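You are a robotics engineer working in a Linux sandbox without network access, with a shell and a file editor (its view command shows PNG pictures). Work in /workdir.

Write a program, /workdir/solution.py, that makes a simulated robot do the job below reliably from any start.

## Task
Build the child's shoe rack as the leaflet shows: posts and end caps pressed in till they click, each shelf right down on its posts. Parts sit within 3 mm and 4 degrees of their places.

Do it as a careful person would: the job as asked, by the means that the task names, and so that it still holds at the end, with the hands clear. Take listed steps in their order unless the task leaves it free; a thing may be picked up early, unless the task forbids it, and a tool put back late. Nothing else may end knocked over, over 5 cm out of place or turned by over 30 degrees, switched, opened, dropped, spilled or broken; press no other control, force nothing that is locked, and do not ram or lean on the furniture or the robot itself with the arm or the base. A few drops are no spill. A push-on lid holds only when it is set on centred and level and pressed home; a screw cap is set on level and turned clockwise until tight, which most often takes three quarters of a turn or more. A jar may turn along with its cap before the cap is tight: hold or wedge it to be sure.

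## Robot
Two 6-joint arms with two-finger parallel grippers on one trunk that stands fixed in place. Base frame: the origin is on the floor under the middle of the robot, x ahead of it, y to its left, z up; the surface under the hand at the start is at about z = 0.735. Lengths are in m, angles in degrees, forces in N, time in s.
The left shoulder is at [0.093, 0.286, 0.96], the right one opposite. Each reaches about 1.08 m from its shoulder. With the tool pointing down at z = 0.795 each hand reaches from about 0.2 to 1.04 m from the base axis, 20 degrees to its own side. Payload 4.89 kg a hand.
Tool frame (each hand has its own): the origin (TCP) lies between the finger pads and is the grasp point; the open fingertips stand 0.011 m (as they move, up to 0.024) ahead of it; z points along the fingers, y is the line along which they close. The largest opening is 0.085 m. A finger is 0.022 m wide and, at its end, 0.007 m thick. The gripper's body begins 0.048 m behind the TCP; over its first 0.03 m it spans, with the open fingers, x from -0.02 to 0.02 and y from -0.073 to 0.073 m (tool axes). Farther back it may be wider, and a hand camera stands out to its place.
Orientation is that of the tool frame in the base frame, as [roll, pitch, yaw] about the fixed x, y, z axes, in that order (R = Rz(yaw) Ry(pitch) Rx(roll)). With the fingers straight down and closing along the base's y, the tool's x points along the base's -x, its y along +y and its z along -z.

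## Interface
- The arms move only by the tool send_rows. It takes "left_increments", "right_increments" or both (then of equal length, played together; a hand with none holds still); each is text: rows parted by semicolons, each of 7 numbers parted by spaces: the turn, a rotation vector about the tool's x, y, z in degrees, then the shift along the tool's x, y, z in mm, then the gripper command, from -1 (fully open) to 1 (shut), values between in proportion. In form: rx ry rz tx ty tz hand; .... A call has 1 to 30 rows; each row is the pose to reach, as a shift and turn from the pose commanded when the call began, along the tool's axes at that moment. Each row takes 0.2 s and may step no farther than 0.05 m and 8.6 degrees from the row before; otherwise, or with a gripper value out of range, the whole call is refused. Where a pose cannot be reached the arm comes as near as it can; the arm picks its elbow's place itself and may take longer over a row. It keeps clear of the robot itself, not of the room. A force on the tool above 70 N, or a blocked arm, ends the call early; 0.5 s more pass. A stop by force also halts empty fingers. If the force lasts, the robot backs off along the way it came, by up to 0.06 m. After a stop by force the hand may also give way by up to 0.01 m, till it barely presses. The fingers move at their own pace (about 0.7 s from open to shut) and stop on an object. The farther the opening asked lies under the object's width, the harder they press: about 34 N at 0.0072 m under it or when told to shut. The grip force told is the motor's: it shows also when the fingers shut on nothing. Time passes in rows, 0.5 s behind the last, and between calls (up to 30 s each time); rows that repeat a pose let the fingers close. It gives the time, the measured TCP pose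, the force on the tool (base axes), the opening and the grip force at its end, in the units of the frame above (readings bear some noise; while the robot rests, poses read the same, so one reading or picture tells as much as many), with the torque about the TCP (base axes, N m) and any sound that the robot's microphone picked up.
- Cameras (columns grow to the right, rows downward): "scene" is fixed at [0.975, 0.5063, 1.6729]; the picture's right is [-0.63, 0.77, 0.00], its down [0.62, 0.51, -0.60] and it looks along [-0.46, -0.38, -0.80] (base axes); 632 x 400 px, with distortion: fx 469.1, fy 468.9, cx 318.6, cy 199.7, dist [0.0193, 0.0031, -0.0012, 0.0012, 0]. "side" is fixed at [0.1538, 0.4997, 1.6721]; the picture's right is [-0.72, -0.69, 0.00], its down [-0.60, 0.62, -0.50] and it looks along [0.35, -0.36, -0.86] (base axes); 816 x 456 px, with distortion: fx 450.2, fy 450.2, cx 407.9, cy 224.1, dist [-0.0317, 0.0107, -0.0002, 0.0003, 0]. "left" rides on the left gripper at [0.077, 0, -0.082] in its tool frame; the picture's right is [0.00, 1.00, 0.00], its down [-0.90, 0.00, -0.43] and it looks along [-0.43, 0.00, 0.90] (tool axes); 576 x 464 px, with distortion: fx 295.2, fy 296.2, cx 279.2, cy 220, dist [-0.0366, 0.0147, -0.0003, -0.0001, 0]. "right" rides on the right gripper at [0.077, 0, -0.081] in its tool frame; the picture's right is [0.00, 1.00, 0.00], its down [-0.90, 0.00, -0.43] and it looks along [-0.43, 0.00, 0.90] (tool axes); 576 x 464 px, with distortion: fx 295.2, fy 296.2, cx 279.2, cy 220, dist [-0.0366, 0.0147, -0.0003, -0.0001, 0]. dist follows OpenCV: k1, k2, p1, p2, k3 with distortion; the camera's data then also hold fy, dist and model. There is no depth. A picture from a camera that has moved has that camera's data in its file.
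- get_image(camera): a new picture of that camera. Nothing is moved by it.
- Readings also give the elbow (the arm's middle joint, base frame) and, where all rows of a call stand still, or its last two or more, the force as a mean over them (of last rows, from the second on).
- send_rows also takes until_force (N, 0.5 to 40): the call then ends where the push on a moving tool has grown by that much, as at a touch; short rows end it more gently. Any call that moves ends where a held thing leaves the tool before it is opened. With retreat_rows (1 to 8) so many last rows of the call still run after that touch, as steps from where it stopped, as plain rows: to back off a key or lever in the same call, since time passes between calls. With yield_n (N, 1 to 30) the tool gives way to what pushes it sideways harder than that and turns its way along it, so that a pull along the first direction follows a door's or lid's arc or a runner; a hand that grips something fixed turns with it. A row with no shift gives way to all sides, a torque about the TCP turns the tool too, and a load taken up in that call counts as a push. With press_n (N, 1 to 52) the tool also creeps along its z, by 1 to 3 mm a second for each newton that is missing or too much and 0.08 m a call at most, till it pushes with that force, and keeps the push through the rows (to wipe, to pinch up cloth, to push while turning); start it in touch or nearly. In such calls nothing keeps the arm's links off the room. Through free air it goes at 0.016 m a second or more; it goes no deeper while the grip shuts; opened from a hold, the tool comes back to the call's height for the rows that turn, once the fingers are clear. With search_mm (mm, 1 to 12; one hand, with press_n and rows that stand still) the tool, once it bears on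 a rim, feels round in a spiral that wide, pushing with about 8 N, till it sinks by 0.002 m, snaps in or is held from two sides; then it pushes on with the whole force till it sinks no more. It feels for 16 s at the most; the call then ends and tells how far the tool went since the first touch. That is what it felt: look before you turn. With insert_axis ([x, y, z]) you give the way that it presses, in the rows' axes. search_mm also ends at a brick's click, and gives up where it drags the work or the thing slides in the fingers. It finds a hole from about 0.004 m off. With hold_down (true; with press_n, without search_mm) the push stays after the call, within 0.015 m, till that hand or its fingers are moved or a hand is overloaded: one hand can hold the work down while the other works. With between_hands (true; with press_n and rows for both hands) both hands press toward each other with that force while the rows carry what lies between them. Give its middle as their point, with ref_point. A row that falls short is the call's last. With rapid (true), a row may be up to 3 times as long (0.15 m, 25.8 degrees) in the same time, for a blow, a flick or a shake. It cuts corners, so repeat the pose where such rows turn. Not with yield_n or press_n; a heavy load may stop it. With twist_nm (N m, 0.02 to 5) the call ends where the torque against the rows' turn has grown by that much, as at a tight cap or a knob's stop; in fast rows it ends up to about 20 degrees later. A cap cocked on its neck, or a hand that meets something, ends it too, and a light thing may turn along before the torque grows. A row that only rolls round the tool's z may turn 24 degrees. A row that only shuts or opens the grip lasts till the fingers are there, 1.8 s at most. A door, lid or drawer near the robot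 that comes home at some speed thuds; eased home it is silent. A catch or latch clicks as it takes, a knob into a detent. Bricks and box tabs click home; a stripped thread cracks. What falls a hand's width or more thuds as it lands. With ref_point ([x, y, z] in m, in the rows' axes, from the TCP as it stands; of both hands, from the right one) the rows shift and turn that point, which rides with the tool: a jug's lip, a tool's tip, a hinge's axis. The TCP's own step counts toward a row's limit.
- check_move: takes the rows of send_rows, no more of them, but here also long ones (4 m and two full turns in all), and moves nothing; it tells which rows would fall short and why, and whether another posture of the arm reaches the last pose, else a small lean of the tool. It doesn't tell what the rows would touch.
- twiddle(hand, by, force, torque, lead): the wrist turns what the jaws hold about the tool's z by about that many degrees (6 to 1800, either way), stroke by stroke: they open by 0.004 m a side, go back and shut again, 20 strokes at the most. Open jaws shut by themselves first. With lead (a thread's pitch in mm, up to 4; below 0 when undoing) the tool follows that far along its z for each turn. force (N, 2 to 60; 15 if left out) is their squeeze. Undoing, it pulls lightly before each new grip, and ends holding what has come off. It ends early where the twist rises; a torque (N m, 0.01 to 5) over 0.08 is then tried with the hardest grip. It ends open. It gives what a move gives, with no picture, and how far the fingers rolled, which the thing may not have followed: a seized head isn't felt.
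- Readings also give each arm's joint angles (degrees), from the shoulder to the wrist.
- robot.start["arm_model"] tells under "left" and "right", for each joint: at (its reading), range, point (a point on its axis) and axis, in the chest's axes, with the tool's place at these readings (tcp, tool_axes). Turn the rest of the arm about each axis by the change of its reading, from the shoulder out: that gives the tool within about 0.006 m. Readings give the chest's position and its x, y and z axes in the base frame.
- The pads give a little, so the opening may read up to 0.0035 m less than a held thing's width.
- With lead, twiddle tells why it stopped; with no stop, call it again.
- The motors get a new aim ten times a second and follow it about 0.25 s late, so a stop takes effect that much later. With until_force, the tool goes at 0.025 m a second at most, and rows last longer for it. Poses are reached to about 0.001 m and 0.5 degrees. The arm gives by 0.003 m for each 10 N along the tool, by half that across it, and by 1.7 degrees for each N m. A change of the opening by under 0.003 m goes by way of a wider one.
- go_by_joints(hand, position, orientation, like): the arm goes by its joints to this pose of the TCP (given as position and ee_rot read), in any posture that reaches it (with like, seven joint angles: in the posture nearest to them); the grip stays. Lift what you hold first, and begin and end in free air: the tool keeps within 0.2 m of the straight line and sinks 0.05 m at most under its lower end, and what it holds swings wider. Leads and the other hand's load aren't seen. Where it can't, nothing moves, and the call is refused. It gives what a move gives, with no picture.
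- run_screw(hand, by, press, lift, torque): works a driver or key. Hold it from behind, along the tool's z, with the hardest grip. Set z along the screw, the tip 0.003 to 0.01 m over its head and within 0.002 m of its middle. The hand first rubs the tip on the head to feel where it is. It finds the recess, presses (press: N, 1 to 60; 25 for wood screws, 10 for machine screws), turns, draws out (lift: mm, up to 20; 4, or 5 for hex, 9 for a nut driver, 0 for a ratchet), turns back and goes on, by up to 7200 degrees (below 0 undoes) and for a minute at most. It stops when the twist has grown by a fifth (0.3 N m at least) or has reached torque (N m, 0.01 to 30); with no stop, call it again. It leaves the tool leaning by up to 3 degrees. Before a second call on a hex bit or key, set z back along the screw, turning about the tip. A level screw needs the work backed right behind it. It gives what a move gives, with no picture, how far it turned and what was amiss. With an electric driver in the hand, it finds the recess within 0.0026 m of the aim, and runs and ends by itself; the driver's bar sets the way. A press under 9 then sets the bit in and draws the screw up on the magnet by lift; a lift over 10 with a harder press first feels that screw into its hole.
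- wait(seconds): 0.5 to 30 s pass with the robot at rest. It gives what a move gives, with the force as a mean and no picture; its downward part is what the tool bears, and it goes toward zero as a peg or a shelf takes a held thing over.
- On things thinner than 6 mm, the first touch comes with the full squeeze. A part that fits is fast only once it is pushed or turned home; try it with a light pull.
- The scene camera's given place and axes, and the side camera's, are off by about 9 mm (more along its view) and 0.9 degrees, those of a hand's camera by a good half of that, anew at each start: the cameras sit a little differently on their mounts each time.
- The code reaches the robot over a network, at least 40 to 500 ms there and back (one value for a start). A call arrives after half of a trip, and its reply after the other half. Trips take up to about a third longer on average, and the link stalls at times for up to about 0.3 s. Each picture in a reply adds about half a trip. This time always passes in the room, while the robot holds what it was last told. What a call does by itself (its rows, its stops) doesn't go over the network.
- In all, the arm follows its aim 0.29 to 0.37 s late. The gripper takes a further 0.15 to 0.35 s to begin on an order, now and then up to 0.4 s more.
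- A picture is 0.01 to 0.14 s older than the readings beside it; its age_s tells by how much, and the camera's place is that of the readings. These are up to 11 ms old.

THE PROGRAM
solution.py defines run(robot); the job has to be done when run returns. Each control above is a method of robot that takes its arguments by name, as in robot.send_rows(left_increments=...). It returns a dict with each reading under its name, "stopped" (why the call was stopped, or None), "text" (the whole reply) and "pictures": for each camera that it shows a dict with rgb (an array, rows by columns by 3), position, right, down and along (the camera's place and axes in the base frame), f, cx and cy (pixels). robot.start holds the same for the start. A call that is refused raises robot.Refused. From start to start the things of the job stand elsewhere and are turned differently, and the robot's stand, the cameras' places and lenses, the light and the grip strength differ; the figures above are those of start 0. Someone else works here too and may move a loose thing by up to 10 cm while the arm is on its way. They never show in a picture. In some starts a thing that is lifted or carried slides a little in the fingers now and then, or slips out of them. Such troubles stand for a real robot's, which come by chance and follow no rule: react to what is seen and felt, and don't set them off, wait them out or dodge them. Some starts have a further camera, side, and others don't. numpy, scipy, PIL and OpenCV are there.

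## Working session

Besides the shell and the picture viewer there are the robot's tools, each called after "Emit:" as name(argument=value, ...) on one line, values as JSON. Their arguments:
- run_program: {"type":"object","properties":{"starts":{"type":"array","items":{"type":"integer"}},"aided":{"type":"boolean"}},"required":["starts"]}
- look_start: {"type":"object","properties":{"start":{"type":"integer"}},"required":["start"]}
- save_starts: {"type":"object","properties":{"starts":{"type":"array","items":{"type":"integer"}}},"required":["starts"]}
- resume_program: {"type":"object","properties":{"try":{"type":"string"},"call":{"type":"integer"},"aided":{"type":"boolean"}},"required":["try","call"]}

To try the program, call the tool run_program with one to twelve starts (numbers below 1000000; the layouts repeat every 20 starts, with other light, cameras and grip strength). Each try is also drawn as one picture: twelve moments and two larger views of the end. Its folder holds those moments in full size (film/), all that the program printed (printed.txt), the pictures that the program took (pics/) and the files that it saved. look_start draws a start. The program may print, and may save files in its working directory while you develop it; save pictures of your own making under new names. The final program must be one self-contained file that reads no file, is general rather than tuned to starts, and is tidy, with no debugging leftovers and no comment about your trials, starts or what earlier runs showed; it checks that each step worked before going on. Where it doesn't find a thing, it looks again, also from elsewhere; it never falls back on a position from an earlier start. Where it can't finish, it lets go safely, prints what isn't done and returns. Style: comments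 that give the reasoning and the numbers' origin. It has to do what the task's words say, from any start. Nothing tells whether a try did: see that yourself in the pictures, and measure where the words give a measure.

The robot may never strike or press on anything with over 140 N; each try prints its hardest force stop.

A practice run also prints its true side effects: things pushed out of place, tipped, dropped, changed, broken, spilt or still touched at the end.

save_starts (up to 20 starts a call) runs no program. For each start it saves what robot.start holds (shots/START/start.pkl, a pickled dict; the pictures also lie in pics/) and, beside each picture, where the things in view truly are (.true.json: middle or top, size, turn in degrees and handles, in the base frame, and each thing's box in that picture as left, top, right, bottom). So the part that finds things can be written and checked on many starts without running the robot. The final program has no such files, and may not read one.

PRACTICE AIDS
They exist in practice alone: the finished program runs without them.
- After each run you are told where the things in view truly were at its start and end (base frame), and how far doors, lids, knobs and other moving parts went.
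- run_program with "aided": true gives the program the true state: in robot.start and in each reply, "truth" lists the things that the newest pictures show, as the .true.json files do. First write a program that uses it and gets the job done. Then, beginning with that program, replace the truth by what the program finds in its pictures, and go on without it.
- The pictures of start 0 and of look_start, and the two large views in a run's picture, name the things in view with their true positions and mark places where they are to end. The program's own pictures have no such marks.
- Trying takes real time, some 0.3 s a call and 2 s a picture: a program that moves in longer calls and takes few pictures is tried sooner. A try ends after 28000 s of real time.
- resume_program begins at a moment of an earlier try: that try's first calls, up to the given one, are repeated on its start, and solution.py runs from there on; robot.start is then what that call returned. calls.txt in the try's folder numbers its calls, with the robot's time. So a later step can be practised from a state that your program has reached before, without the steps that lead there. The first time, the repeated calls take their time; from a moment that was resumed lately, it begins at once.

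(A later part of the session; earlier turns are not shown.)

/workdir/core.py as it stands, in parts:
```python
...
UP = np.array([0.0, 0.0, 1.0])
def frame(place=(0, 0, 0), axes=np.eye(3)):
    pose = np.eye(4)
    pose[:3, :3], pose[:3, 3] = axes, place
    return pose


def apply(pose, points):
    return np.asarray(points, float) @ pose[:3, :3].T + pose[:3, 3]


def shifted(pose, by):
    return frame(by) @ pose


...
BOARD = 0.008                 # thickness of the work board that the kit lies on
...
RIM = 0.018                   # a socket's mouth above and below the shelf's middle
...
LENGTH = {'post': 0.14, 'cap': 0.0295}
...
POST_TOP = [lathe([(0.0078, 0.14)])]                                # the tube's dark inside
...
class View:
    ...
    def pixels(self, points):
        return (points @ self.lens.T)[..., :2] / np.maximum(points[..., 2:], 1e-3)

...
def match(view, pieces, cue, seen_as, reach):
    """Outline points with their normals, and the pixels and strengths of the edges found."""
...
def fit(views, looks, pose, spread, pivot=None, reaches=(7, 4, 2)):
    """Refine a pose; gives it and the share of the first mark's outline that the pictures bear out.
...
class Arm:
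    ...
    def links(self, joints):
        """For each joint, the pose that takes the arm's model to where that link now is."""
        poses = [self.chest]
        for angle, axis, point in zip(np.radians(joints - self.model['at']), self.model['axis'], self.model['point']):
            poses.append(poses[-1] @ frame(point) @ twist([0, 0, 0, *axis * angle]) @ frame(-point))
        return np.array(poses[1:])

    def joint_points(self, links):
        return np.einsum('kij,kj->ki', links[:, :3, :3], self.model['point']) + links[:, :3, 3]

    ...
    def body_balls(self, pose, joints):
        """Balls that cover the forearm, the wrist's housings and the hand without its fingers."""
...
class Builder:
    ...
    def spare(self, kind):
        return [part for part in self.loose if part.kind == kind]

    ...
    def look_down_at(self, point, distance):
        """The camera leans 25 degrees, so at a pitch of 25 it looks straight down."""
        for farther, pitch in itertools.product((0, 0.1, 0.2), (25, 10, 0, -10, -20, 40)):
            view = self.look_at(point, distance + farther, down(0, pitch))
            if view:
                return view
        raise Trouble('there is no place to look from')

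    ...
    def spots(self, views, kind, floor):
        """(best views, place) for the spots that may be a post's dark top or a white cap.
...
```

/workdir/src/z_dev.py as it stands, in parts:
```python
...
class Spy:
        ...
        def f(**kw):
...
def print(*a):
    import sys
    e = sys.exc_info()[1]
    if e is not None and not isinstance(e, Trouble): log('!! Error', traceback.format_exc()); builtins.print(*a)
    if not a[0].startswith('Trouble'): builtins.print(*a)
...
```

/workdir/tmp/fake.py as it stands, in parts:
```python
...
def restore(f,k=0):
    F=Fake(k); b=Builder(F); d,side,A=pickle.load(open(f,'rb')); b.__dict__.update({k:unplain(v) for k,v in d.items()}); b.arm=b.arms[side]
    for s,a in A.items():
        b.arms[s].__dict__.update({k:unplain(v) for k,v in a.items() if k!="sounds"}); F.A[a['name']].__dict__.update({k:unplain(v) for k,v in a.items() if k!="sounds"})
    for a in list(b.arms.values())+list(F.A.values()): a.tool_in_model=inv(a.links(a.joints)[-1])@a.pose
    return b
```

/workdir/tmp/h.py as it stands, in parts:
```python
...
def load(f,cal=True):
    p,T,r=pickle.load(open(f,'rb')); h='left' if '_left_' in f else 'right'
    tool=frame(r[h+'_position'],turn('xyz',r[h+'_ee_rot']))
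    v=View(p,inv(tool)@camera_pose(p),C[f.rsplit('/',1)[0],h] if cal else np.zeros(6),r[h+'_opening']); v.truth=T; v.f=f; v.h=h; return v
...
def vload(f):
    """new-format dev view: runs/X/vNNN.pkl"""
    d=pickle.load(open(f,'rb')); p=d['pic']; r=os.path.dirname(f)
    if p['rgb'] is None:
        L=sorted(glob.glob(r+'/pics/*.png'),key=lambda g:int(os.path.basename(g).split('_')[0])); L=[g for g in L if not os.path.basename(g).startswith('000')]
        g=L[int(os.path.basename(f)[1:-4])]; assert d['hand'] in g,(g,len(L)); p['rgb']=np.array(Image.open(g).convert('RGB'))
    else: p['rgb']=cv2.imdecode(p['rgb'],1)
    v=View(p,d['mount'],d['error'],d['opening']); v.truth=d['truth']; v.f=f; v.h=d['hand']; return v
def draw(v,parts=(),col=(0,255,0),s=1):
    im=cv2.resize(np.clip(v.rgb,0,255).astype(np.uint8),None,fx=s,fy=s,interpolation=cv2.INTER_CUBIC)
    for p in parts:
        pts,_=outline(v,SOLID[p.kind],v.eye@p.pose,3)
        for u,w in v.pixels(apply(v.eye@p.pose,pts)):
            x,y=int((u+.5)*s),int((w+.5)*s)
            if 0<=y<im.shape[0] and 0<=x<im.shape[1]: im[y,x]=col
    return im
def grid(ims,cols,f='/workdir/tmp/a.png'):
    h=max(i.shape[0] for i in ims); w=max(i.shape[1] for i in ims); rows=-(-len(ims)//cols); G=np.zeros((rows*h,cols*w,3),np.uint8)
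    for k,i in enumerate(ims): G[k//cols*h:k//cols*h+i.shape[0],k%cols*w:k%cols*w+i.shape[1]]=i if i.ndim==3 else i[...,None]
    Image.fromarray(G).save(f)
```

```bash
cd /workdir; cat src/z_dev.py src/z_slip.py tmp/lg.sh tmp/ed.py tmp/r tmp/h.py tmp/reg.py
```

```text
# ---- development hooks (not part of the final program)
import pickle, time, traceback, builtins
LOG = open('log.txt', 'w'); DEV = dict(t=0, n=0, pic=-1, truth=None, arm=None)
np.set_printoptions(linewidth=220, suppress=True, precision=1)
def log(*a): builtins.print('%6.1f #%d' % (DEV['t'], DEV['n']), *a, file=LOG, flush=True)
class Spy:
    def __init__(s, r): s.r = r; s.start = r.start; s.Refused = r.Refused
    def __getattr__(s, name):
        def f(**kw):
            r = getattr(s.r, name)(**kw); DEV['n'] += 1; DEV['t'] = r.get('time_s', DEV['t'])
            if r.get('truth'): DEV['truth'] = r['truth']
            if name == 'check_move': log('   check', r['text'][:300])
            elif r.get('stopped') or r.get('heard'):
                h = 'left' if 'left_increments' in kw else 'right'
                log('   ', h[0], (np.array(r.get(h + '_position', [0])) * 1e3), r.get(h + '_force'), r.get(h + '_opening'), kw.get('until_force'), (r.get('stopped') or '')[:14 if 'until_force' in kw else 160], r.get('heard') or '')
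            if name == 'get_image':
                a = DEV['b'].arms[1 if kw['camera'] == 'left' else -1]; DEV['pic'] += 1; p = dict(r['pictures'][kw['camera']])
                p['rgb'] = cv2.imencode('.webp', p['rgb'], [cv2.IMWRITE_WEBP_QUALITY, 101])[1] if False else None
                pickle.dump(dict(pic=p, mount=a.mount, error=a.camera_error, opening=a.opening, truth=r.get('truth'), n=DEV['n'], hand=a.name), open('v%03d.pkl' % DEV['pic'], 'wb'))
            return r
        return f
def versus(part):
    if not DEV['truth'] or part is None: return ''
    L = [t for t in DEV['truth'] if {'post': 'steel'}.get(part.name, part.name) in t['name']]
    if not L: return ''
    t = min(L, key=lambda t: norm(part.middle - t['centre'])); return 'vs truth %s tilt %d' % ((part.middle - t['centre']) * 1e3, t['tilt'])
def say(p): return '%s %s yaw %.1f tilt %.1f %s' % (p.name, p.middle * 1e3, heading(p.pose), tilt(p.pose), versus(p))
_fit = fit
def fit(*a, **k):
    r = _fit(*a, **k); DEV['share'] = r[1]; return r
_track = track
def track(s, spread, reaches):
    r = _track(s, spread, reaches)
    if len(spread) > 6: log('cal', r[0][:3] * 1e3, np.degrees(r[0][3:6]) * 10, 'z %.1f' % (r[0][6] * 1e3), [(round(h / v, 2)) for h, v in r[1][::2].tolist() if v >= 150])
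    return r
def wrap(cls, name, before=None, after=None):
    if not hasattr(cls, name): return
    f = getattr(cls, name)
    def g(self, *a, **k):
        s = before(self, *a) if before else None; t = time.process_time()
        try: r = f(self, *a, **k)
        except Trouble as e:
            if not hasattr(e, 'told'): e.told = 1; log('!! %s: %s (pic %d, share %.2f)' % (name, e, DEV['pic'], DEV.get('share', 0))); DEV.setdefault('notes', []).append('%d:%s' % (DEV['n'], e))
            raise
        if after: after(self, s, r, *a)
        return r
    setattr(cls, name, g)
def save(b, tag):
    log('==', tag, 'level', b.level, len(b.fitted))
    pickle.dump(dump(b), open('s%03d.pkl' % DEV['n'], 'wb'))
def plain(v):
    if isinstance(v, Part): return ('PART', v.name, v.pose)
    return [plain(x) for x in v] if isinstance(v, list) else v
def unplain(v):
    if isinstance(v, tuple) and len(v) and isinstance(v[0], str) and v[0] == 'PART': return Part(v[1], v[2])
    return [unplain(x) for x in v] if isinstance(v, list) else v
def dump(b): return ({k: plain(v) for k, v in b.__dict__.items() if k not in ('robot', 'arms', 'arm', 'first_views', 'sounds', 'search', 'stand_clear')}, b.arm.side, {s: {k: plain(v) for k, v in a.__dict__.items() if k not in ('robot', 'sounds')} for s, a in b.arms.items()})
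_init = Builder.__init__
def init(self, robot): DEV['b'] = self; _init(self, robot)
Builder.__init__ = init
for n in ('fit_peg', 'fit_shelf', 'set_out', 'search', 'turn_over'): wrap(Builder, n, lambda b, *a, n=n: save(b, n))
wrap(Builder, 'search', lambda b: time.process_time(), lambda b, s, r, *a: log('  found p%d cpu %.0f missing' % (DEV['pic'], time.process_time() - s), b.missing('post'), b.missing('cap'), *['\n      ' + say(p) for p in b.loose if p.fallen or (b.blocks and p.kind == 'post' and not b.in_block(p)) or p.middle[2] > .85]))
wrap(Builder, 'locate', after=lambda b, s, r, v, p: log('  locate p%d %.2f' % (DEV['pic'], DEV['share']), say(p)))
wrap(Builder, 'locate_rack', lambda b, v: b.rack, lambda b, s, r, v: log('  rack p%d %.2f d' % (DEV['pic'], DEV['share']), (b.rack - s)[:3, 3] * 1e3, say(b.shelf_at(b.level))))
wrap(Builder, 'inspect', lambda b, *a: b.arm.grip, lambda b, s, r, *a: log('  held p%d %.2f d' % (DEV['pic'], DEV['share']), (b.arm.grip - s)[:3, 3] * 1e3, say(b.arm.load), 'SLID' * int(abs(b.arm.grip - s)[2, 3] > .002)))
wrap(Builder, 'plan_grasp', lambda *a: time.process_time(), lambda b, s, r, p, *a: log('  grasp', b.arm.name, r is not None and '%s slant %d at %s way %s w %d' % (Rotation.from_matrix((p.pose @ r[0])[:3, :3] @ np.diag([-1., 1, -1])).as_euler('xyz', degrees=True), round(180 - tilt(r[0])), r[0][:3, 3] * 1e3, (len(r[1]), r[1][-1] * 1e3), r[2] * 1e3), 'cpu %.1f' % (time.process_time() - s)))
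wrap(Builder, 'take_stock', after=lambda b, s, r: log('  leaflet', (inv(b.layout) @ b.leaflet)[:2, 3] * 1e3, round(heading(b.leaflet), 1)))
wrap(Builder, 'study', after=lambda b, s, r, p: log('  study p%d' % DEV['pic'], say(p)))
wrap(Builder, 'put_down', lambda b: b.arm.load, lambda b, s, r: log('  put down', say(s)))
wrap(Builder, 'push', after=lambda b, s, r, *a: log('  push short %.1f' % (r * 1e3), 'snap' * b.clicked(), 'MISS' * int(r > DEPTH / 3)))
wrap(Builder, 'press', after=lambda b, s, r, *a: log('  PRESS short %.1f' % (r * 1e3), 'snap' * b.clicked()))
wrap(Arm, 'settle', lambda a, *r: DEV['n'], lambda a, s, r, goal, pts=((0, 0, 0),), *x: log('  settle', DEV['n'] - s, 'miss %.1f' % (norm((apply(goal, pts) - apply(a.pose, pts))[:, :2], axis=1).max() * 1e3)))
for n in ('pick', 'insert', 'travel', 'calibrate', 'find_shelves', 'step', 'take_stock'): wrap(Builder, n)
wrap(Arm, 'read')
def print(*a):
    import sys
    e = sys.exc_info()[1]
    if e is not None and not isinstance(e, Trouble): log('!! Error', traceback.format_exc()); builtins.print(*a)
    if not a[0].startswith('Trouble'): builtins.print(*a)
_run = run
def run(robot):
    t = time.process_time()
    try: _run(Spy(robot))
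    except Exception: log(traceback.format_exc()); builtins.print(traceback.format_exc()[-100:])
    log('end cpu %.0f' % (time.process_time() - t)); builtins.print(*[n[:44] for n in DEV.get('notes', [])[:12]], sep='; ')
# forced slips for practice
_move = Arm.move; _pick = Builder.pick
SL = dict(left=None, rng=None, count={})
CHANCE = dict(post=.3, cap=.45, shelf=.4); MOST = dict(post=2, cap=2, shelf=1)
def pick(self, part, seat, side):
    SL['left'] = None
    if not _pick(self, part, seat, side): return False
    if SL['rng'] is None: SL['rng'] = np.random.default_rng(int(self.rack[0, 3] * 1e7))
    key = part.name; r = SL['rng']
    if seat is not None and r.random() < CHANCE[part.kind] and SL['count'].get(key, 0) < MOST[part.kind]:
        d = seat[:3, 3] - (self.arm.pose @ self.arm.grip)[:3, 3]; SL['count'][key] = SL['count'].get(key, 0) + 1
        SL['left'] = r.uniform(0.1, 1) * (norm(d[:2]) + abs(d[2] + .044) + .03)
    return True
Builder.pick = pick
def move(self, *goals, stride=0.04, **guard):
    if self.load and SL['left'] is not None:
        poses = [p for a, b in zip((self.pose, *goals), goals) for p in between(a, b, .005)]
        way = np.cumsum(norm(np.diff([self.pose[:3, 3]] + [p[:3, 3] for p in poses], axis=0), axis=1))
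        if way[-1] > SL['left'] or guard:
            if not guard:
                k = np.searchsorted(way, SL['left']); done = [g for g in goals if any(np.allclose(g, p) for p in poses[:k])]
                _move(self, *done, poses[k], stride=stride)
            SL['left'] = None; part = self.load; self.load = None; self.width = self.opening + .008; _move(self, self.pose); self.width = 0; _move(self, self.pose)
            log('FORCED', part.name, apply(inv(DEV['b'].layout), (self.pose @ self.grip)[:3, 3]) * 1e3); DEV.setdefault('notes', []).append('%d:F-%s' % (DEV['n'], part.name))
            self.load = part if self.opening > .012 else None
            e = Trouble('forced'); e.told = 1; raise e
        SL['left'] -= way[-1]
    return _move(self, *goals, stride=stride, **guard)
Arm.move = move
#!/bin/bash
# short digest of a log
grep -E "FORCED|!!|found|study|put down|PRESS|MISS|== set_out|== turn|^      |Error|end cpu|grasp.*False" "$@" | cut -c1-135
def sub(f,a,b,n=1):
    f='/workdir/src/'+{'a':'a_parts','b':'b_vision','c':'c_motion','d':'d_grasps','e':'e_task','z':'z_dev','s':'z_slip'}[f]+'.py'
    s=open(f).read(); assert s.count(a)>=1,(f,a); assert n==0 or s.count(a)==n,(f,a,s.count(a)); open(f,'w').write(s.replace(a,b))
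#!/bin/bash
cd /workdir; python3 -c "
import sys; sys.path.insert(0,'/workdir/tmp'); sys.argv=sys.argv[1:]; exec(open(sys.argv[0]).read())" "$@"
import sys,time,pickle,glob; sys.path[:0]=['/workdir','/workdir/tmp']
from core import *; from mont import mont
np.set_printoptions(linewidth=200,suppress=True,precision=2)
C=pickle.load(open('/workdir/tmp/cals.pkl','rb'))
def load(f,cal=True):
    p,T,r=pickle.load(open(f,'rb')); h='left' if '_left_' in f else 'right'
    tool=frame(r[h+'_position'],turn('xyz',r[h+'_ee_rot']))
    v=View(p,inv(tool)@camera_pose(p),C[f.rsplit('/',1)[0],h] if cal else np.zeros(6),r[h+'_opening']); v.truth=T; v.f=f; v.h=h; return v
def tpose(t): return frame(t['centre'],turn('z',(t['yaw']+180)%180-90))
import os,json
from PIL import Image
def vload(f):
    """new-format dev view: runs/X/vNNN.pkl"""
    d=pickle.load(open(f,'rb')); p=d['pic']; r=os.path.dirname(f)
    if p['rgb'] is None:
        L=sorted(glob.glob(r+'/pics/*.png'),key=lambda g:int(os.path.basename(g).split('_')[0])); L=[g for g in L if not os.path.basename(g).startswith('000')]
        g=L[int(os.path.basename(f)[1:-4])]; assert d['hand'] in g,(g,len(L)); p['rgb']=np.array(Image.open(g).convert('RGB'))
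    else: p['rgb']=cv2.imdecode(p['rgb'],1)
    v=View(p,d['mount'],d['error'],d['opening']); v.truth=d['truth']; v.f=f; v.h=d['hand']; return v
def draw(v,parts=(),col=(0,255,0),s=1):
    im=cv2.resize(np.clip(v.rgb,0,255).astype(np.uint8),None,fx=s,fy=s,interpolation=cv2.INTER_CUBIC)
    for p in parts:
        pts,_=outline(v,SOLID[p.kind],v.eye@p.pose,3)
        for u,w in v.pixels(apply(v.eye@p.pose,pts)):
            x,y=int((u+.5)*s),int((w+.5)*s)
            if 0<=y<im.shape[0] and 0<=x<im.shape[1]: im[y,x]=col
    return im
def grid(ims,cols,f='/workdir/tmp/a.png'):
    h=max(i.shape[0] for i in ims); w=max(i.shape[1] for i in ims); rows=-(-len(ims)//cols); G=np.zeros((rows*h,cols*w,3),np.uint8)
    for k,i in enumerate(ims): G[k//cols*h:k//cols*h+i.shape[0],k%cols*w:k%cols*w+i.shape[1]]=i if i.ndim==3 else i[...,None]
    Image.fromarray(G).save(f)
# replay the detection of the first search after each drop (and the first one); prints misses / false finds
from fake import *
import re
runs=sys.argv[1:]
def views(run,ks): return [vload('runs/%s/v%03d.pkl'%(run,k)) for k in ks]
for run in runs:
    L=open('runs/%s/log.txt'%run).read().split('\n'); N={k:pickle.load(open('runs/%s/v%03d.pkl'%(run,k),'rb')) for k in range(len(glob.glob('runs/%s/v*.pkl'%run)))}
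    k1=int(re.search(r'found p(\d+)','\n'.join(L))[1]); first=views(run,[k for k in range(1,k1+1) if N[k]['error'].any()]); todo=[]; drop=False
    for l in L:
        if 'FORCED' in l or 'left the fingers' in l: drop=True
        if '== search' in l and drop: todo.append(int(re.search(r'#(\d+)',l)[1])); drop=False
    leaflet=None
    for n in [int(re.search(r'#(\d+) +found','\n'.join(L))[1])]+todo:
        b=restore('runs/%s/s%03d.pkl'%(run,n)); b.mistakes=[]; b.first_views=first; t=time.time()
        if leaflet is None: leaflet=search_leaflet(first,b.layout@frame((LEAFLET_AHEAD,0,0))); V=first; b.first_views=[]
        else: V=views(run,[k for k in N if N[k]['n']>n][:8])
        b.leaflet=leaflet; b.loose=b.spare('shelf')
        try:
            for s in b.loose: b.find_loose_shelf(V,s)
        except Trouble as e: print(e)
        b.find_pegs(V,0); T=[]
        for v in V:
            T+=[t_ for t_ in v.truth or [] if ('steel' in t_['name'] or 'cap' in t_['name']) and all(norm(np.subtract(t_['centre'],u['centre']))>.008 for u in T)]
        out=[]
        for p in b.loose:
            if p.kind=='shelf': continue
            u=min([u for u in T if ('cap' in u['name'])==(p.kind=='cap')],key=lambda u:norm(p.middle-u['centre'])); e=norm(p.middle-u['centre'])*1e3
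            if e>4 or p.fallen or 12<u['tilt']<168: out.append('%s e%d t%d/%d'%(p.kind,e,tilt(p.pose),u['tilt']))
        for u in T:
            if min(norm(p.middle-u['centre']) for p in b.loose+b.built())>.02: out.append('MISSED %s %s t%d'%(u['name'],(apply(inv(b.layout),u['centre'])*1e3).round(),u['tilt']))
        print(run,n,'L%d'%b.level,b.missing('post'),b.missing('cap'),'%ds'%(time.time()-t),out,flush=True)
```

```bash
cd /workdir; grep -n -E "block|!!|FORCED|found|== search|study" runs/026_start4/log.txt | cut -c1-230 | head -50; cat tmp/fake.py tmp/t31.py
```

```text
1:   6.3 #5 == search level 0 0
5:  55.5 #42   found p18 cpu 8 missing 0 0
23: 107.5 #69 FORCED post [  -4.2 -287.2   64.6]
24: 110.9 #71 == search level 0 1
26: 131.1 #88   found p32 cpu 10 missing 0 0 
30: 152.9 #97   study p36 post [ 673.9 -217.1  777.8] yaw -17.3 tilt 85.4 vs truth [ 0.9  2.9 -6.2] tilt 82
41: 189.7 #117 FORCED post [ 159.8 -361.5  131.9]
42: 192.6 #119 == search level 0 1
44: 214.2 #136   found p46 cpu 10 missing 0 0 
49: 226.2 #138 !! locate: the post is not where it was (pic 47, share 0.09)
50: 228.2 #139 == search level 0 1
52: 274.0 #168     l [ 564.   501.3 1149.2] [-0.2, 1.3, -0.5] 0.0301 None stopped in row 8 (left hand): the arm was blocked; the commanded pose is now the measured one 
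53: 274.0 #168 !! travel: the hand was stopped on its way (pic 60, share 0.28)
54: 274.0 #168 == search level 0 1
56: 295.2 #185   found p68 cpu 6 missing 0 0 
72: 326.2 #201 !! locate: the post is not where it was (pic 73, share 0.18)
73: 328.4 #202 == search level 0 2
75: 348.8 #219   found p81 cpu 10 missing 0 0 
79: 359.8 #221 !! locate: the post is not where it was (pic 82, share 0.28)
80: 361.8 #222 == search level 0 2
82: 382.4 #239   found p90 cpu 9 missing 0 0 
86: 394.6 #241 !! locate: the post is not where it was (pic 91, share 0.24)
87: 396.8 #242 == search level 0 2
89: 418.4 #259   found p99 cpu 10 missing 0 0 
103: 465.9 #285   study p107 post [755.5  68.1 788.3] yaw 123.0 tilt 49.1 vs truth [  60.5 -100.9  -44.7] tilt 0
106: 476.1 #291 !! pick: the fingers closed to 0.000 on the post (pic 107, share 0.98)
107: 479.7 #293 == search level 0 3
109: 514.9 #313     l [ 594.8  498.  1148.9] [0.5, 0.5, 0.2] 0.0297 None stopped in row 8 (left hand): the arm was blocked; the commanded pose is now the measured one 
110: 514.9 #313 !! travel: the hand was stopped on its way (pic 116, share 0.28)
111: 514.9 #313 == search level 0 3
113: 536.3 #330   found p124 cpu 9 missing 0 0 
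116: 560.1 #338   study p128 post [702.1  24.8 760.7] yaw -94.2 tilt 92.6 vs truth [ 18.1  97.8 -72.3] tilt 0
119: 569.1 #339 !! set_out: there is no room to grasp the post (pic 128, share 0.20)
120: 569.1 #339 == search level 0 3
122: 594.9 #356   found p136 cpu 9 missing 0 0 
126: 606.2 #358 !! locate: the post is not where it was (pic 137, share 0.10)
127: 608.4 #359 == search level 0 3
129: 641.3 #379     l [ 565.6  501.6 1156.5] [0.2, -0.3, 0.1] 0.0297 None stopped in row 8 (left hand): the arm was blocked; the commanded pose is now the measured one 
130: 641.3 #379 !! travel: the hand was stopped on its way (pic 146, share 0.31)
131: 641.3 #379 == search level 0 3
133: 662.6 #396   found p154 cpu 10 missing 0 0 
147: 715.2 #427   study p162 post [ 829.  -155.7  768.4] yaw 115.6 tilt 68.5 vs truth [151.   10.3 -48.6] tilt 0
150: 725.5 #432 !! pick: the fingers closed to 0.000 on the post (pic 162, share 0.89)
151: 729.4 #434 == search level 0 4
153: 751.3 #451   found p170 cpu 10 missing 0 0 
172: 802.8 #479 !! locate: the post is not where it was (pic 178, share 0.06)
173: 805.0 #480 == search level 1 4
175: 826.3 #497   found p186 cpu 11 missing 0 0 
183: 856.8 #504 !! pick: the fingers closed to 0.000 on the post (pic 186, share 0.25)
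184: 860.4 #506 == search level 1 4
from h import *
class Fake:
    class Refused(Exception): pass
    def __init__(s,k):
        s.start=pickle.load(open(f'/workdir/shots/{k}/start.pkl','rb')); s.r=dict(s.start); s.A={h:Arm(s,h,[]) for h in('left','right')}
    def send_rows(s,**kw):
        h='left' if 'left_increments' in kw else 'right'; a=s.A[h]; T0=a.pose
        for row in kw[h+'_increments'].split(';'):
            v=np.array(row.split(),float); a.pose=T0@twist([*v[3:6]/1e3,*np.radians(v[:3])]); q=a.solve(a.pose,a.joints)
            if q is None: print('unreachable',a.pose[:3,3])
            else: a.joints=q
        s.r.update({h+'_position':a.pose[:3,3],h+'_ee_rot':Rotation.from_matrix(a.pose[:3,:3]).as_euler('xyz',degrees=True),h+'_joint angles':a.joints,h+'_opening':(1-v[6])/2*.085,'stopped':None}); return s.r
def why(b,pose,w=.03):
    R=b.room(); a=b.arm; q=a.solve(pose,a.joints); print(pose[:3,3],'q',q)
    if q is not None: print(np.array([R.gap(x[None,:3],x[3]) for x in a.body_balls(pose,q)]))
def unplain(v):
    if isinstance(v, tuple) and len(v) and isinstance(v[0], str) and v[0] == 'PART': return Part(v[1], v[2])
    return [unplain(x) for x in v] if isinstance(v, list) else v
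def restore(f,k=0):
    F=Fake(k); b=Builder(F); d,side,A=pickle.load(open(f,'rb')); b.__dict__.update({k:unplain(v) for k,v in d.items()}); b.arm=b.arms[side]
    for s,a in A.items():
        b.arms[s].__dict__.update({k:unplain(v) for k,v in a.items() if k!="sounds"}); F.A[a['name']].__dict__.update({k:unplain(v) for k,v in a.items() if k!="sounds"})
    for a in list(b.arms.values())+list(F.A.values()): a.tool_in_model=inv(a.links(a.joints)[-1])@a.pose
    return b
from h import *
run=sys.argv[1]; T=[]
for k in range(int(sys.argv[2]),int(sys.argv[3])):
    d=pickle.load(open(f'runs/{run}/v{k:03d}.pkl','rb'))
    T+=[t for t in d['truth'] or [] if sys.argv[4] in t['name'] and all(norm(np.subtract(t['centre'],u['centre']))>.008 for u in T)]
for t in T: print(t['name'],t['centre'],t['tilt'],t['yaw'])
```

View /workdir/start0/pics/000_scene.png

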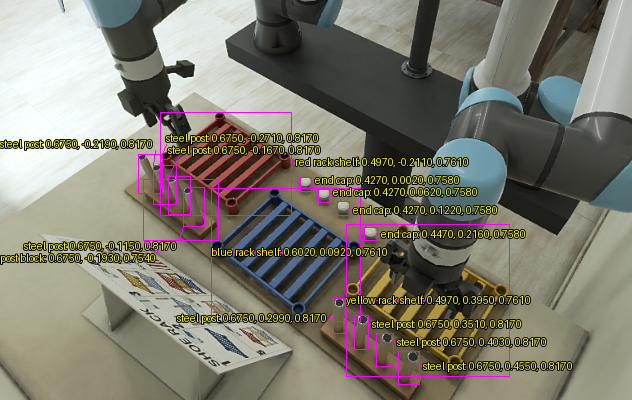

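```bash
cd /workdir; sed -n 24,56p runs/026_start4/log.txt | cut -c1-200; sed -n 165,172p runs/026_start4/calls.txt | cut -c1-260; ls runs/026_start4 | grep -v -E "^[vs][0-9]"; python3 -c "
import pickle,numpy as np
s=pickle.load(open('shots/4/start.pkl','rb'))
np.set_printoptions(precision=3,suppress=True)
for k,v in s['arm_model']['left'].items(): print(k,np.array(v))
"
```

```text
 110.9 #71 == search level 0 1
 131.1 #88   rack p32 0.86 d [ 0.2 -2.9 -0.6] blue [594.2  51.7 759.9] yaw -2.7 tilt 0.0 vs truth [ 0.2 -1.3 -1.1] tilt 0
 131.1 #88   found p32 cpu 10 missing 0 0 
      post [ 676.9 -219.3  772.5] yaw -17.5 tilt 89.0 vs truth [ 0.9 -1.3 -1.5] tilt 90 
      post [662.9 230.9 844.2] yaw 0.0 tilt 0.0 vs truth [-12.1 -18.1  27.2] tilt 0
 131.1 #88 == set_out level 0 1
 152.9 #97   study p36 post [ 673.9 -217.1  777.8] yaw -17.3 tilt 85.4 vs truth [ 0.9  2.9 -6.2] tilt 82
 152.9 #97   grasp right [  0.   40.4 -17.3] slant 45 at [ -5.7   0.  125.7] way (4, array([ 0.,  0., 48.])) w 36 cpu 0.3
 158.5 #100   settle 1 miss 0.6
 171.7 #105     r [ 756.4 -239.7  856.3] [-0.7, 0.4, 0.6] 0.0189 4 stopped in row 
 174.6 #107   put down post [ 761.9 -241.3  804.9] yaw 0.0 tilt 0.0 vs truth [ 1.9 -0.3 -0.1] tilt 0
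 174.6 #107 == fit_peg level 0 1
 174.6 #107   grasp right [0. 0. 0.] slant 0 at [  0.   0. 125.] way (1, array([ 0.,  0., 50.])) w 36 cpu 0.1
 177.3 #109   locate p37 1.00 post [ 760.2 -241.4  805.2] yaw 0.0 tilt 0.0 vs truth [ 0.2 -0.4  0.2] tilt 0
 178.5 #110   settle 1 miss 0.3
 178.5 #111   locate p38 0.98 post [ 759.7 -241.2  805.3] yaw 0.0 tilt 0.0 vs truth [-0.3 -0.2  0.3] tilt 0
 188.1 #116     r [ 760.6 -242.7  991.8] [0.2, 0.5, -0.2] 0.0262 None  thud
 189.7 #117 FORCED post [ 159.8 -361.5  131.9]
 192.6 #119 == search level 0 1
 214.2 #136   rack p46 0.89 d [-0.2 -0.2  0.3] blue [594.   51.5 760.2] yaw -2.6 tilt 0.0 vs truth [-0.  -1.5 -0.8] tilt 0
 214.2 #136   found p46 cpu 10 missing 0 0 
      post [ 762.4 -244.7  802.4] yaw 0.0 tilt 0.0 vs truth [ 1.4 -1.7 -2.6] tilt 0 
      post [665.6 388.7 833.4] yaw 0.0 tilt 0.0 vs truth [ -9.4 -16.3  16.4] tilt 0
 214.2 #136 == fit_peg level 0 1
 214.2 #136   grasp left [ 0.  0. 75.] slant 0 at [  0.   0. 125.] way (1, array([ 0.,  0., 50.])) w 36 cpu 0.1
 226.2 #138 !! locate: the post is not where it was (pic 47, share 0.09)
 228.2 #139 == search level 0 1
 249.4 #156   rack p55 0.85 d [ 0.   0.1 -0.8] blue [594.   51.6 759.4] yaw -2.6 tilt 0.0 vs truth [-0.  -1.4 -1.6] tilt 0
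 274.0 #168     l [ 564.   501.3 1149.2] [-0.2, 1.3, -0.5] 0.0301 None stopped in row 8 (left hand): the arm was blocked; the commanded pose is now the measured one 
 274.0 #168 !! travel: the hand was stopped on its way (pic 60, share 0.28)
 274.0 #168 == search level 0 1
 295.2 #185   rack p68 0.87 d [0.  0.1 0.9] blue [594.   51.7 760.3] yaw -2.7 tilt 0.0 vs truth [-0.  -1.3 -0.7] tilt 0
 295.2 #185   found p68 cpu 6 missing 0 0 
165 269.3 s send_rows
166 271.3 s send_rows
167 271.4 s get_image
168 274.0 s send_rows
169 276.7 s send_rows
170 276.8 s get_image
171 278.9 s send_rows
172 279.0 s get_image
calls.txt
film
film.png
log.txt
pics
printed.txt
solution.py
at [-11.78  -8.14   0.   105.34  97.2   90.   -11.77]
range [[-170.  170.]
 [ -95.  112.]
 [   0.    0.]
 [   2.  164.]
 [ -66.  273.]
 [-170.  170.]
 [-175.  175.]]
point [[0.06  0.42  0.   ]
 [0.088 0.285 0.   ]
 [0.088 0.285 0.   ]
 [0.003 0.401 0.421]
 [0.383 0.48  0.372]
 [0.409 0.356 0.372]
 [0.507 0.376 0.272]]
axis [[ 0.     0.    -1.   ]
 [-0.204  0.979  0.   ]
 [ 0.     0.     0.   ]
 [-0.204  0.979  0.   ]
 [ 0.204 -0.979  0.   ]
 [ 0.979  0.204  0.   ]
 [ 0.     0.     1.   ]]
slides [False False False False False False False]
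tcp [0.507 0.376 0.13 ]
tool_axes [[-1.  0.  0.]
 [ 0.  1.  0.]
 [ 0.  0. -1.]]
```

```bash
cd /workdir; cat > tmp/t32.py <<'E'
from fake import *
b=restore('runs/026_start4/s168.pkl',4); a=b.arms[1]
print(b.layout, a.pose, a.joints, b.setbacks)
L=a.links(a.joints); print(a.joint_points(L))
B=a.body_balls(a.pose,a.joints); print(np.c_[apply(inv(b.layout),B[:,:3]),B[:,3]])
for k in (59,60): 
    v=vload('runs/026_start4/v%03d.pkl'%k); print(v.h,v.tool[:3,3])
for k in range(0,19):
  pass
print(b.look_down_at.__doc__)
E
tmp/r tmp/t32.py
```

```text
[[ 1.   -0.    0.    0.6 ]
 [ 0.    1.    0.    0.12]
 [ 0.    0.    1.    0.73]
 [ 0.    0.    0.    1.  ]] [[-0.91  0.   -0.42  0.56]
 [ 0.    1.   -0.    0.5 ]
 [ 0.42 -0.   -0.91  1.15]
 [ 0.    0.    0.    1.  ]] [-20.4  15.7   0.   68.5  60.7  98.4 -18.7] 5
[[0.06 0.42 0.96]
 [0.11 0.29 0.96]
 [0.11 0.29 0.96]
 [0.17 0.45 1.37]
 [0.54 0.59 1.41]
 [0.58 0.47 1.41]
 [0.62 0.5  1.28]]
[[-0.43  0.34  0.63  0.06]
 [-0.36  0.36  0.64  0.06]
 [-0.28  0.39  0.65  0.06]
 [-0.21  0.42  0.66  0.06]
 [-0.14  0.44  0.67  0.06]
 [-0.06  0.47  0.67  0.06]
 [-0.02  0.35  0.67  0.07]
 [-0.04  0.41  0.67  0.07]
 [ 0.02  0.37  0.65  0.07]
 [ 0.07  0.38  0.63  0.07]
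 [ 0.01  0.38  0.5   0.05]
 [ 0.02  0.38  0.53  0.05]
 [ 0.03  0.38  0.56  0.05]
 [ 0.04  0.38  0.59  0.05]
 [-0.07  0.38  0.53  0.03]
 [-0.04  0.38  0.54  0.03]
 [ 0.04  0.38  0.48  0.03]]
right [0.62 0.02 1.12]
left [0.39 0.29 1.15]
The camera leans 25 degrees, so at a pitch of 25 it looks straight down.
```

View /workdir/runs/026_start4/film.png

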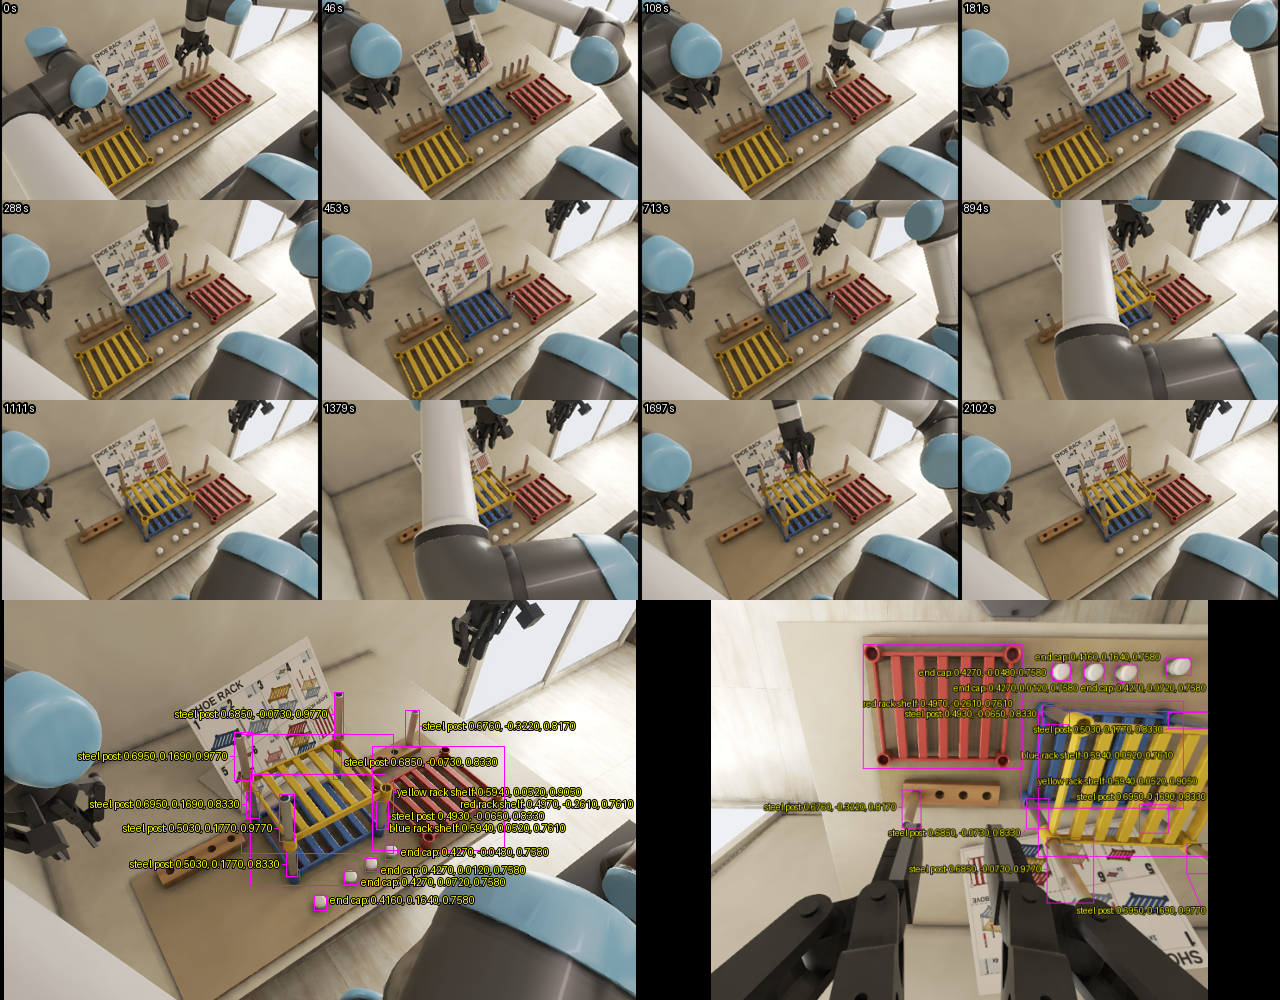

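```bash
cd /workdir; cat tmp/t27.py; cat > tmp/t33.py <<'E'
from fake import *
run='026_start4'
b=restore('runs/%s/s042.pkl'%run,4)
for p in b.loose: print(p.name,p.middle*1e3)
V=[vload('runs/%s/v%03d.pkl'%(run,k)) for k in range(1,19)]
ims=[]
for v in V:
    for P in ((.676,-.322,.887),):
        u,w=v.pixels(apply(v.eye,P))
        if 30<u<546 and 30<w<434:
            im=np.clip(v.rgb,0,255).astype(np.uint8)[int(w)-30:int(w)+30,int(u)-30:int(u)+30]
            im=cv2.resize(im,None,fx=4,fy=4,interpolation=cv2.INTER_CUBIC); cv2.putText(im,v.f[-7:-4]+' h%d'%v.hidden[int(w),int(u)],(2,14),0,.5,(255,0,0)); ims.append(im)
grid(ims,5)
E
tmp/r tmp/t33.py
```

```text
from h import *
run='runs/022_start14'
P=np.array([.487,.075,.758]); ims=[]
for k in range(167,191):
    v=vload(f'{run}/v{k:03d}.pkl'); u,w=v.pixels(apply(v.eye,P)).astype(int)
    im=cv2.copyMakeBorder(np.clip(v.rgb,0,255).astype(np.uint8),400,400,400,400,0)
    c=im[w+360:w+440,u+360:u+440] if -300<u<900 and -300<w<800 else np.zeros((80,80,3),np.uint8)
    c=cv2.resize(c,None,fx=2,fy=2,interpolation=cv2.INTER_CUBIC); cv2.putText(c,str(k),(2,12),0,.4,(0,255,0)); ims.append(c)
grid(ims,8)
yellow [496.89 344.95 761.56]
red [ 496.84 -260.27  761.85]
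post [675.85 354.16 815.2 ]
post [675.48 250.   815.97]
post [675.49 301.95 815.96]
post [ 675.33 -267.73  815.47]
post [674.94 405.83 816.5 ]
post [ 675.35 -163.56  816.17]
post [ 675.49 -215.72  815.33]
post [662.6  285.39 836.2 ]
cap [427.56  72.13 757.66]
cap [427.41  12.46 757.66]
cap [416.1  163.51 757.66]
cap [427.57 -46.94 757.66]
```

View /workdir/tmp/a.png

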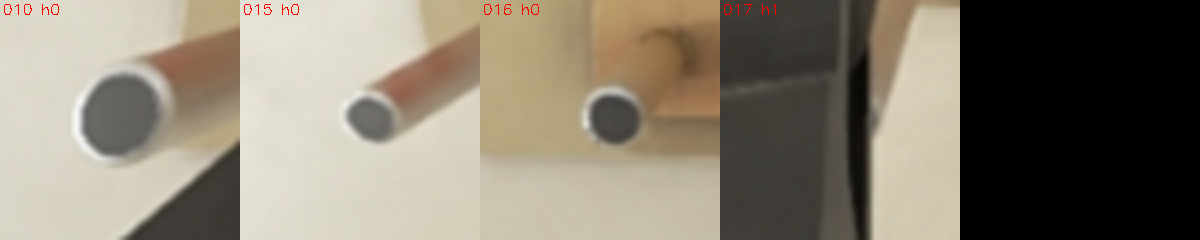

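```bash
cd /workdir; cat > tmp/t34.py <<'E'
from fake import *
run='026_start4'
b=restore('runs/%s/s042.pkl'%run,4)
b.layout=shifted(b.rack,-UP*(RIM+BOARD)); b.leaflet=frame(); b.loose=b.spare('shelf')
V=[vload('runs/%s/v%03d.pkl'%(run,k)) for k in [6,7,8,9,15,16,17,18]]
print([v.h for v in V])
for best,top in b.spots(V,'post',0):
    pose = frame(top - UP * LENGTH['post'])
    pose, share = fit(best, [(POST_TOP,'dark')], pose, (0.003, 0.003, 0.003, 0.01, 0.01, 0.01), reaches=(3, 2))
    print(top*1e3,round(share,2),[v.f[-6:-4] for v in best],[ len(match(v,POST_TOP,'dark',v.eye@pose,2)[0]) for v in best])
grid([draw(v) for v in V],4)
E
tmp/r tmp/t34.py
```

```text
['left', 'left', 'left', 'left', 'right', 'right', 'right', 'right']
[677.84 303.28 880.13] 1.0 ['06', '08', '07', '15'] [18, 15, 20, 18]
[671.84 403.28 892.13] 0.92 ['06', '07', '08', '09'] [18, 20, 14, 19]
[ 675.84 -270.72  880.13] 1.0 ['16', '15', '17', '06'] [20, 18, 19, 0]
[ 675.84 -216.72  880.13] 0.89 ['16', '17', '15', '06'] [20, 19, 18, 18]
[675.84 355.28 880.13] 1.0 ['08', '07', '06', '09'] [19, 20, 18, 0]
[677.84 251.28 880.13] 1.0 ['06', '15', '07', '08'] [18, 18, 20, 0]
[491.84  23.28 892.13] 0.31 ['09', '17', '18', '06'] [19, 20, 20, 22]
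[ 677.84 -162.72  888.13] 0.95 ['16', '15', '06', '07'] [20, 18, 18, 0]
[667.84 291.28 900.13] 0.35 ['15', '06', '18', '07'] [19, 18, 20, 21]
[495.84  85.28 892.13] 0.32 ['08', '09', '18', '17'] [19, 19, 20, 20]
[497.84 115.28 892.13] 0.4 ['08', '09', '18', '07'] [19, 19, 20, 14]
[493.84  53.28 892.13] 0.47 ['17', '09', '08', '18'] [20, 12, 19, 12]
[857.84 113.28 908.13] 0.51 ['07', '06', '16', '08'] [18, 16, 11, 0]
[491.84  -2.72 892.13] 0.41 ['17', '18', '09', '06'] [20, 20, 19, 22]
[505.84  19.28 868.13] 0.27 ['06', '15', '09', '07'] [20, 21, 18, 0]
[681.84 419.28 868.13] 0.45 ['06', '09', '07', '08'] [17, 18, 19, 6]
[509.84  65.28 920.13] 0.35 ['15', '06', '08', '07'] [24, 24, 21, 0]
[533.84  69.28 872.13] 0.25 ['07', '17', '08', '06'] [23, 19, 18, 20]
[537.84  85.28 892.13] 0.35 ['07', '08', '06', '16'] [25, 19, 21, 0]
[633.84  63.28 868.13] 0.3 ['08', '07', '16', '06'] [18, 20, 20, 18]
[625.84  79.28 888.13] 0.34 ['08', '09', '06', '07'] [19, 19, 19, 22]
[661.84 389.28 908.13] 0.35 ['06', '09', '07', '08'] [19, 20, 22, 20]
[659.84  63.28 868.13] 0.16 ['16', '07', '08', '06'] [19, 20, 18, 12]
[667.84 239.28 904.13] 0.34 ['15', '06', '08', '07'] [19, 18, 0, 21]
[539.84 145.28 892.13] 0.41 ['07', '08', '06', '15'] [24, 19, 21, 22]
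[509.84  33.28 916.13] 0.37 ['06', '17', '08', '07'] [23, 22, 5, 0]
[539.84 115.28 892.13] 0.42 ['08', '07', '06', '16'] [19, 25, 21, 0]
[547.84 161.28 920.13] 0.31 ['07', '08', '09', '15'] [26, 21, 0, 23]
[513.84 117.28 872.13] 0.26 ['06', '15', '08', '07'] [20, 21, 18, 23]
[497.84 145.28 892.13] 0.34 ['08', '09', '07', '06'] [19, 16, 14, 22]
```

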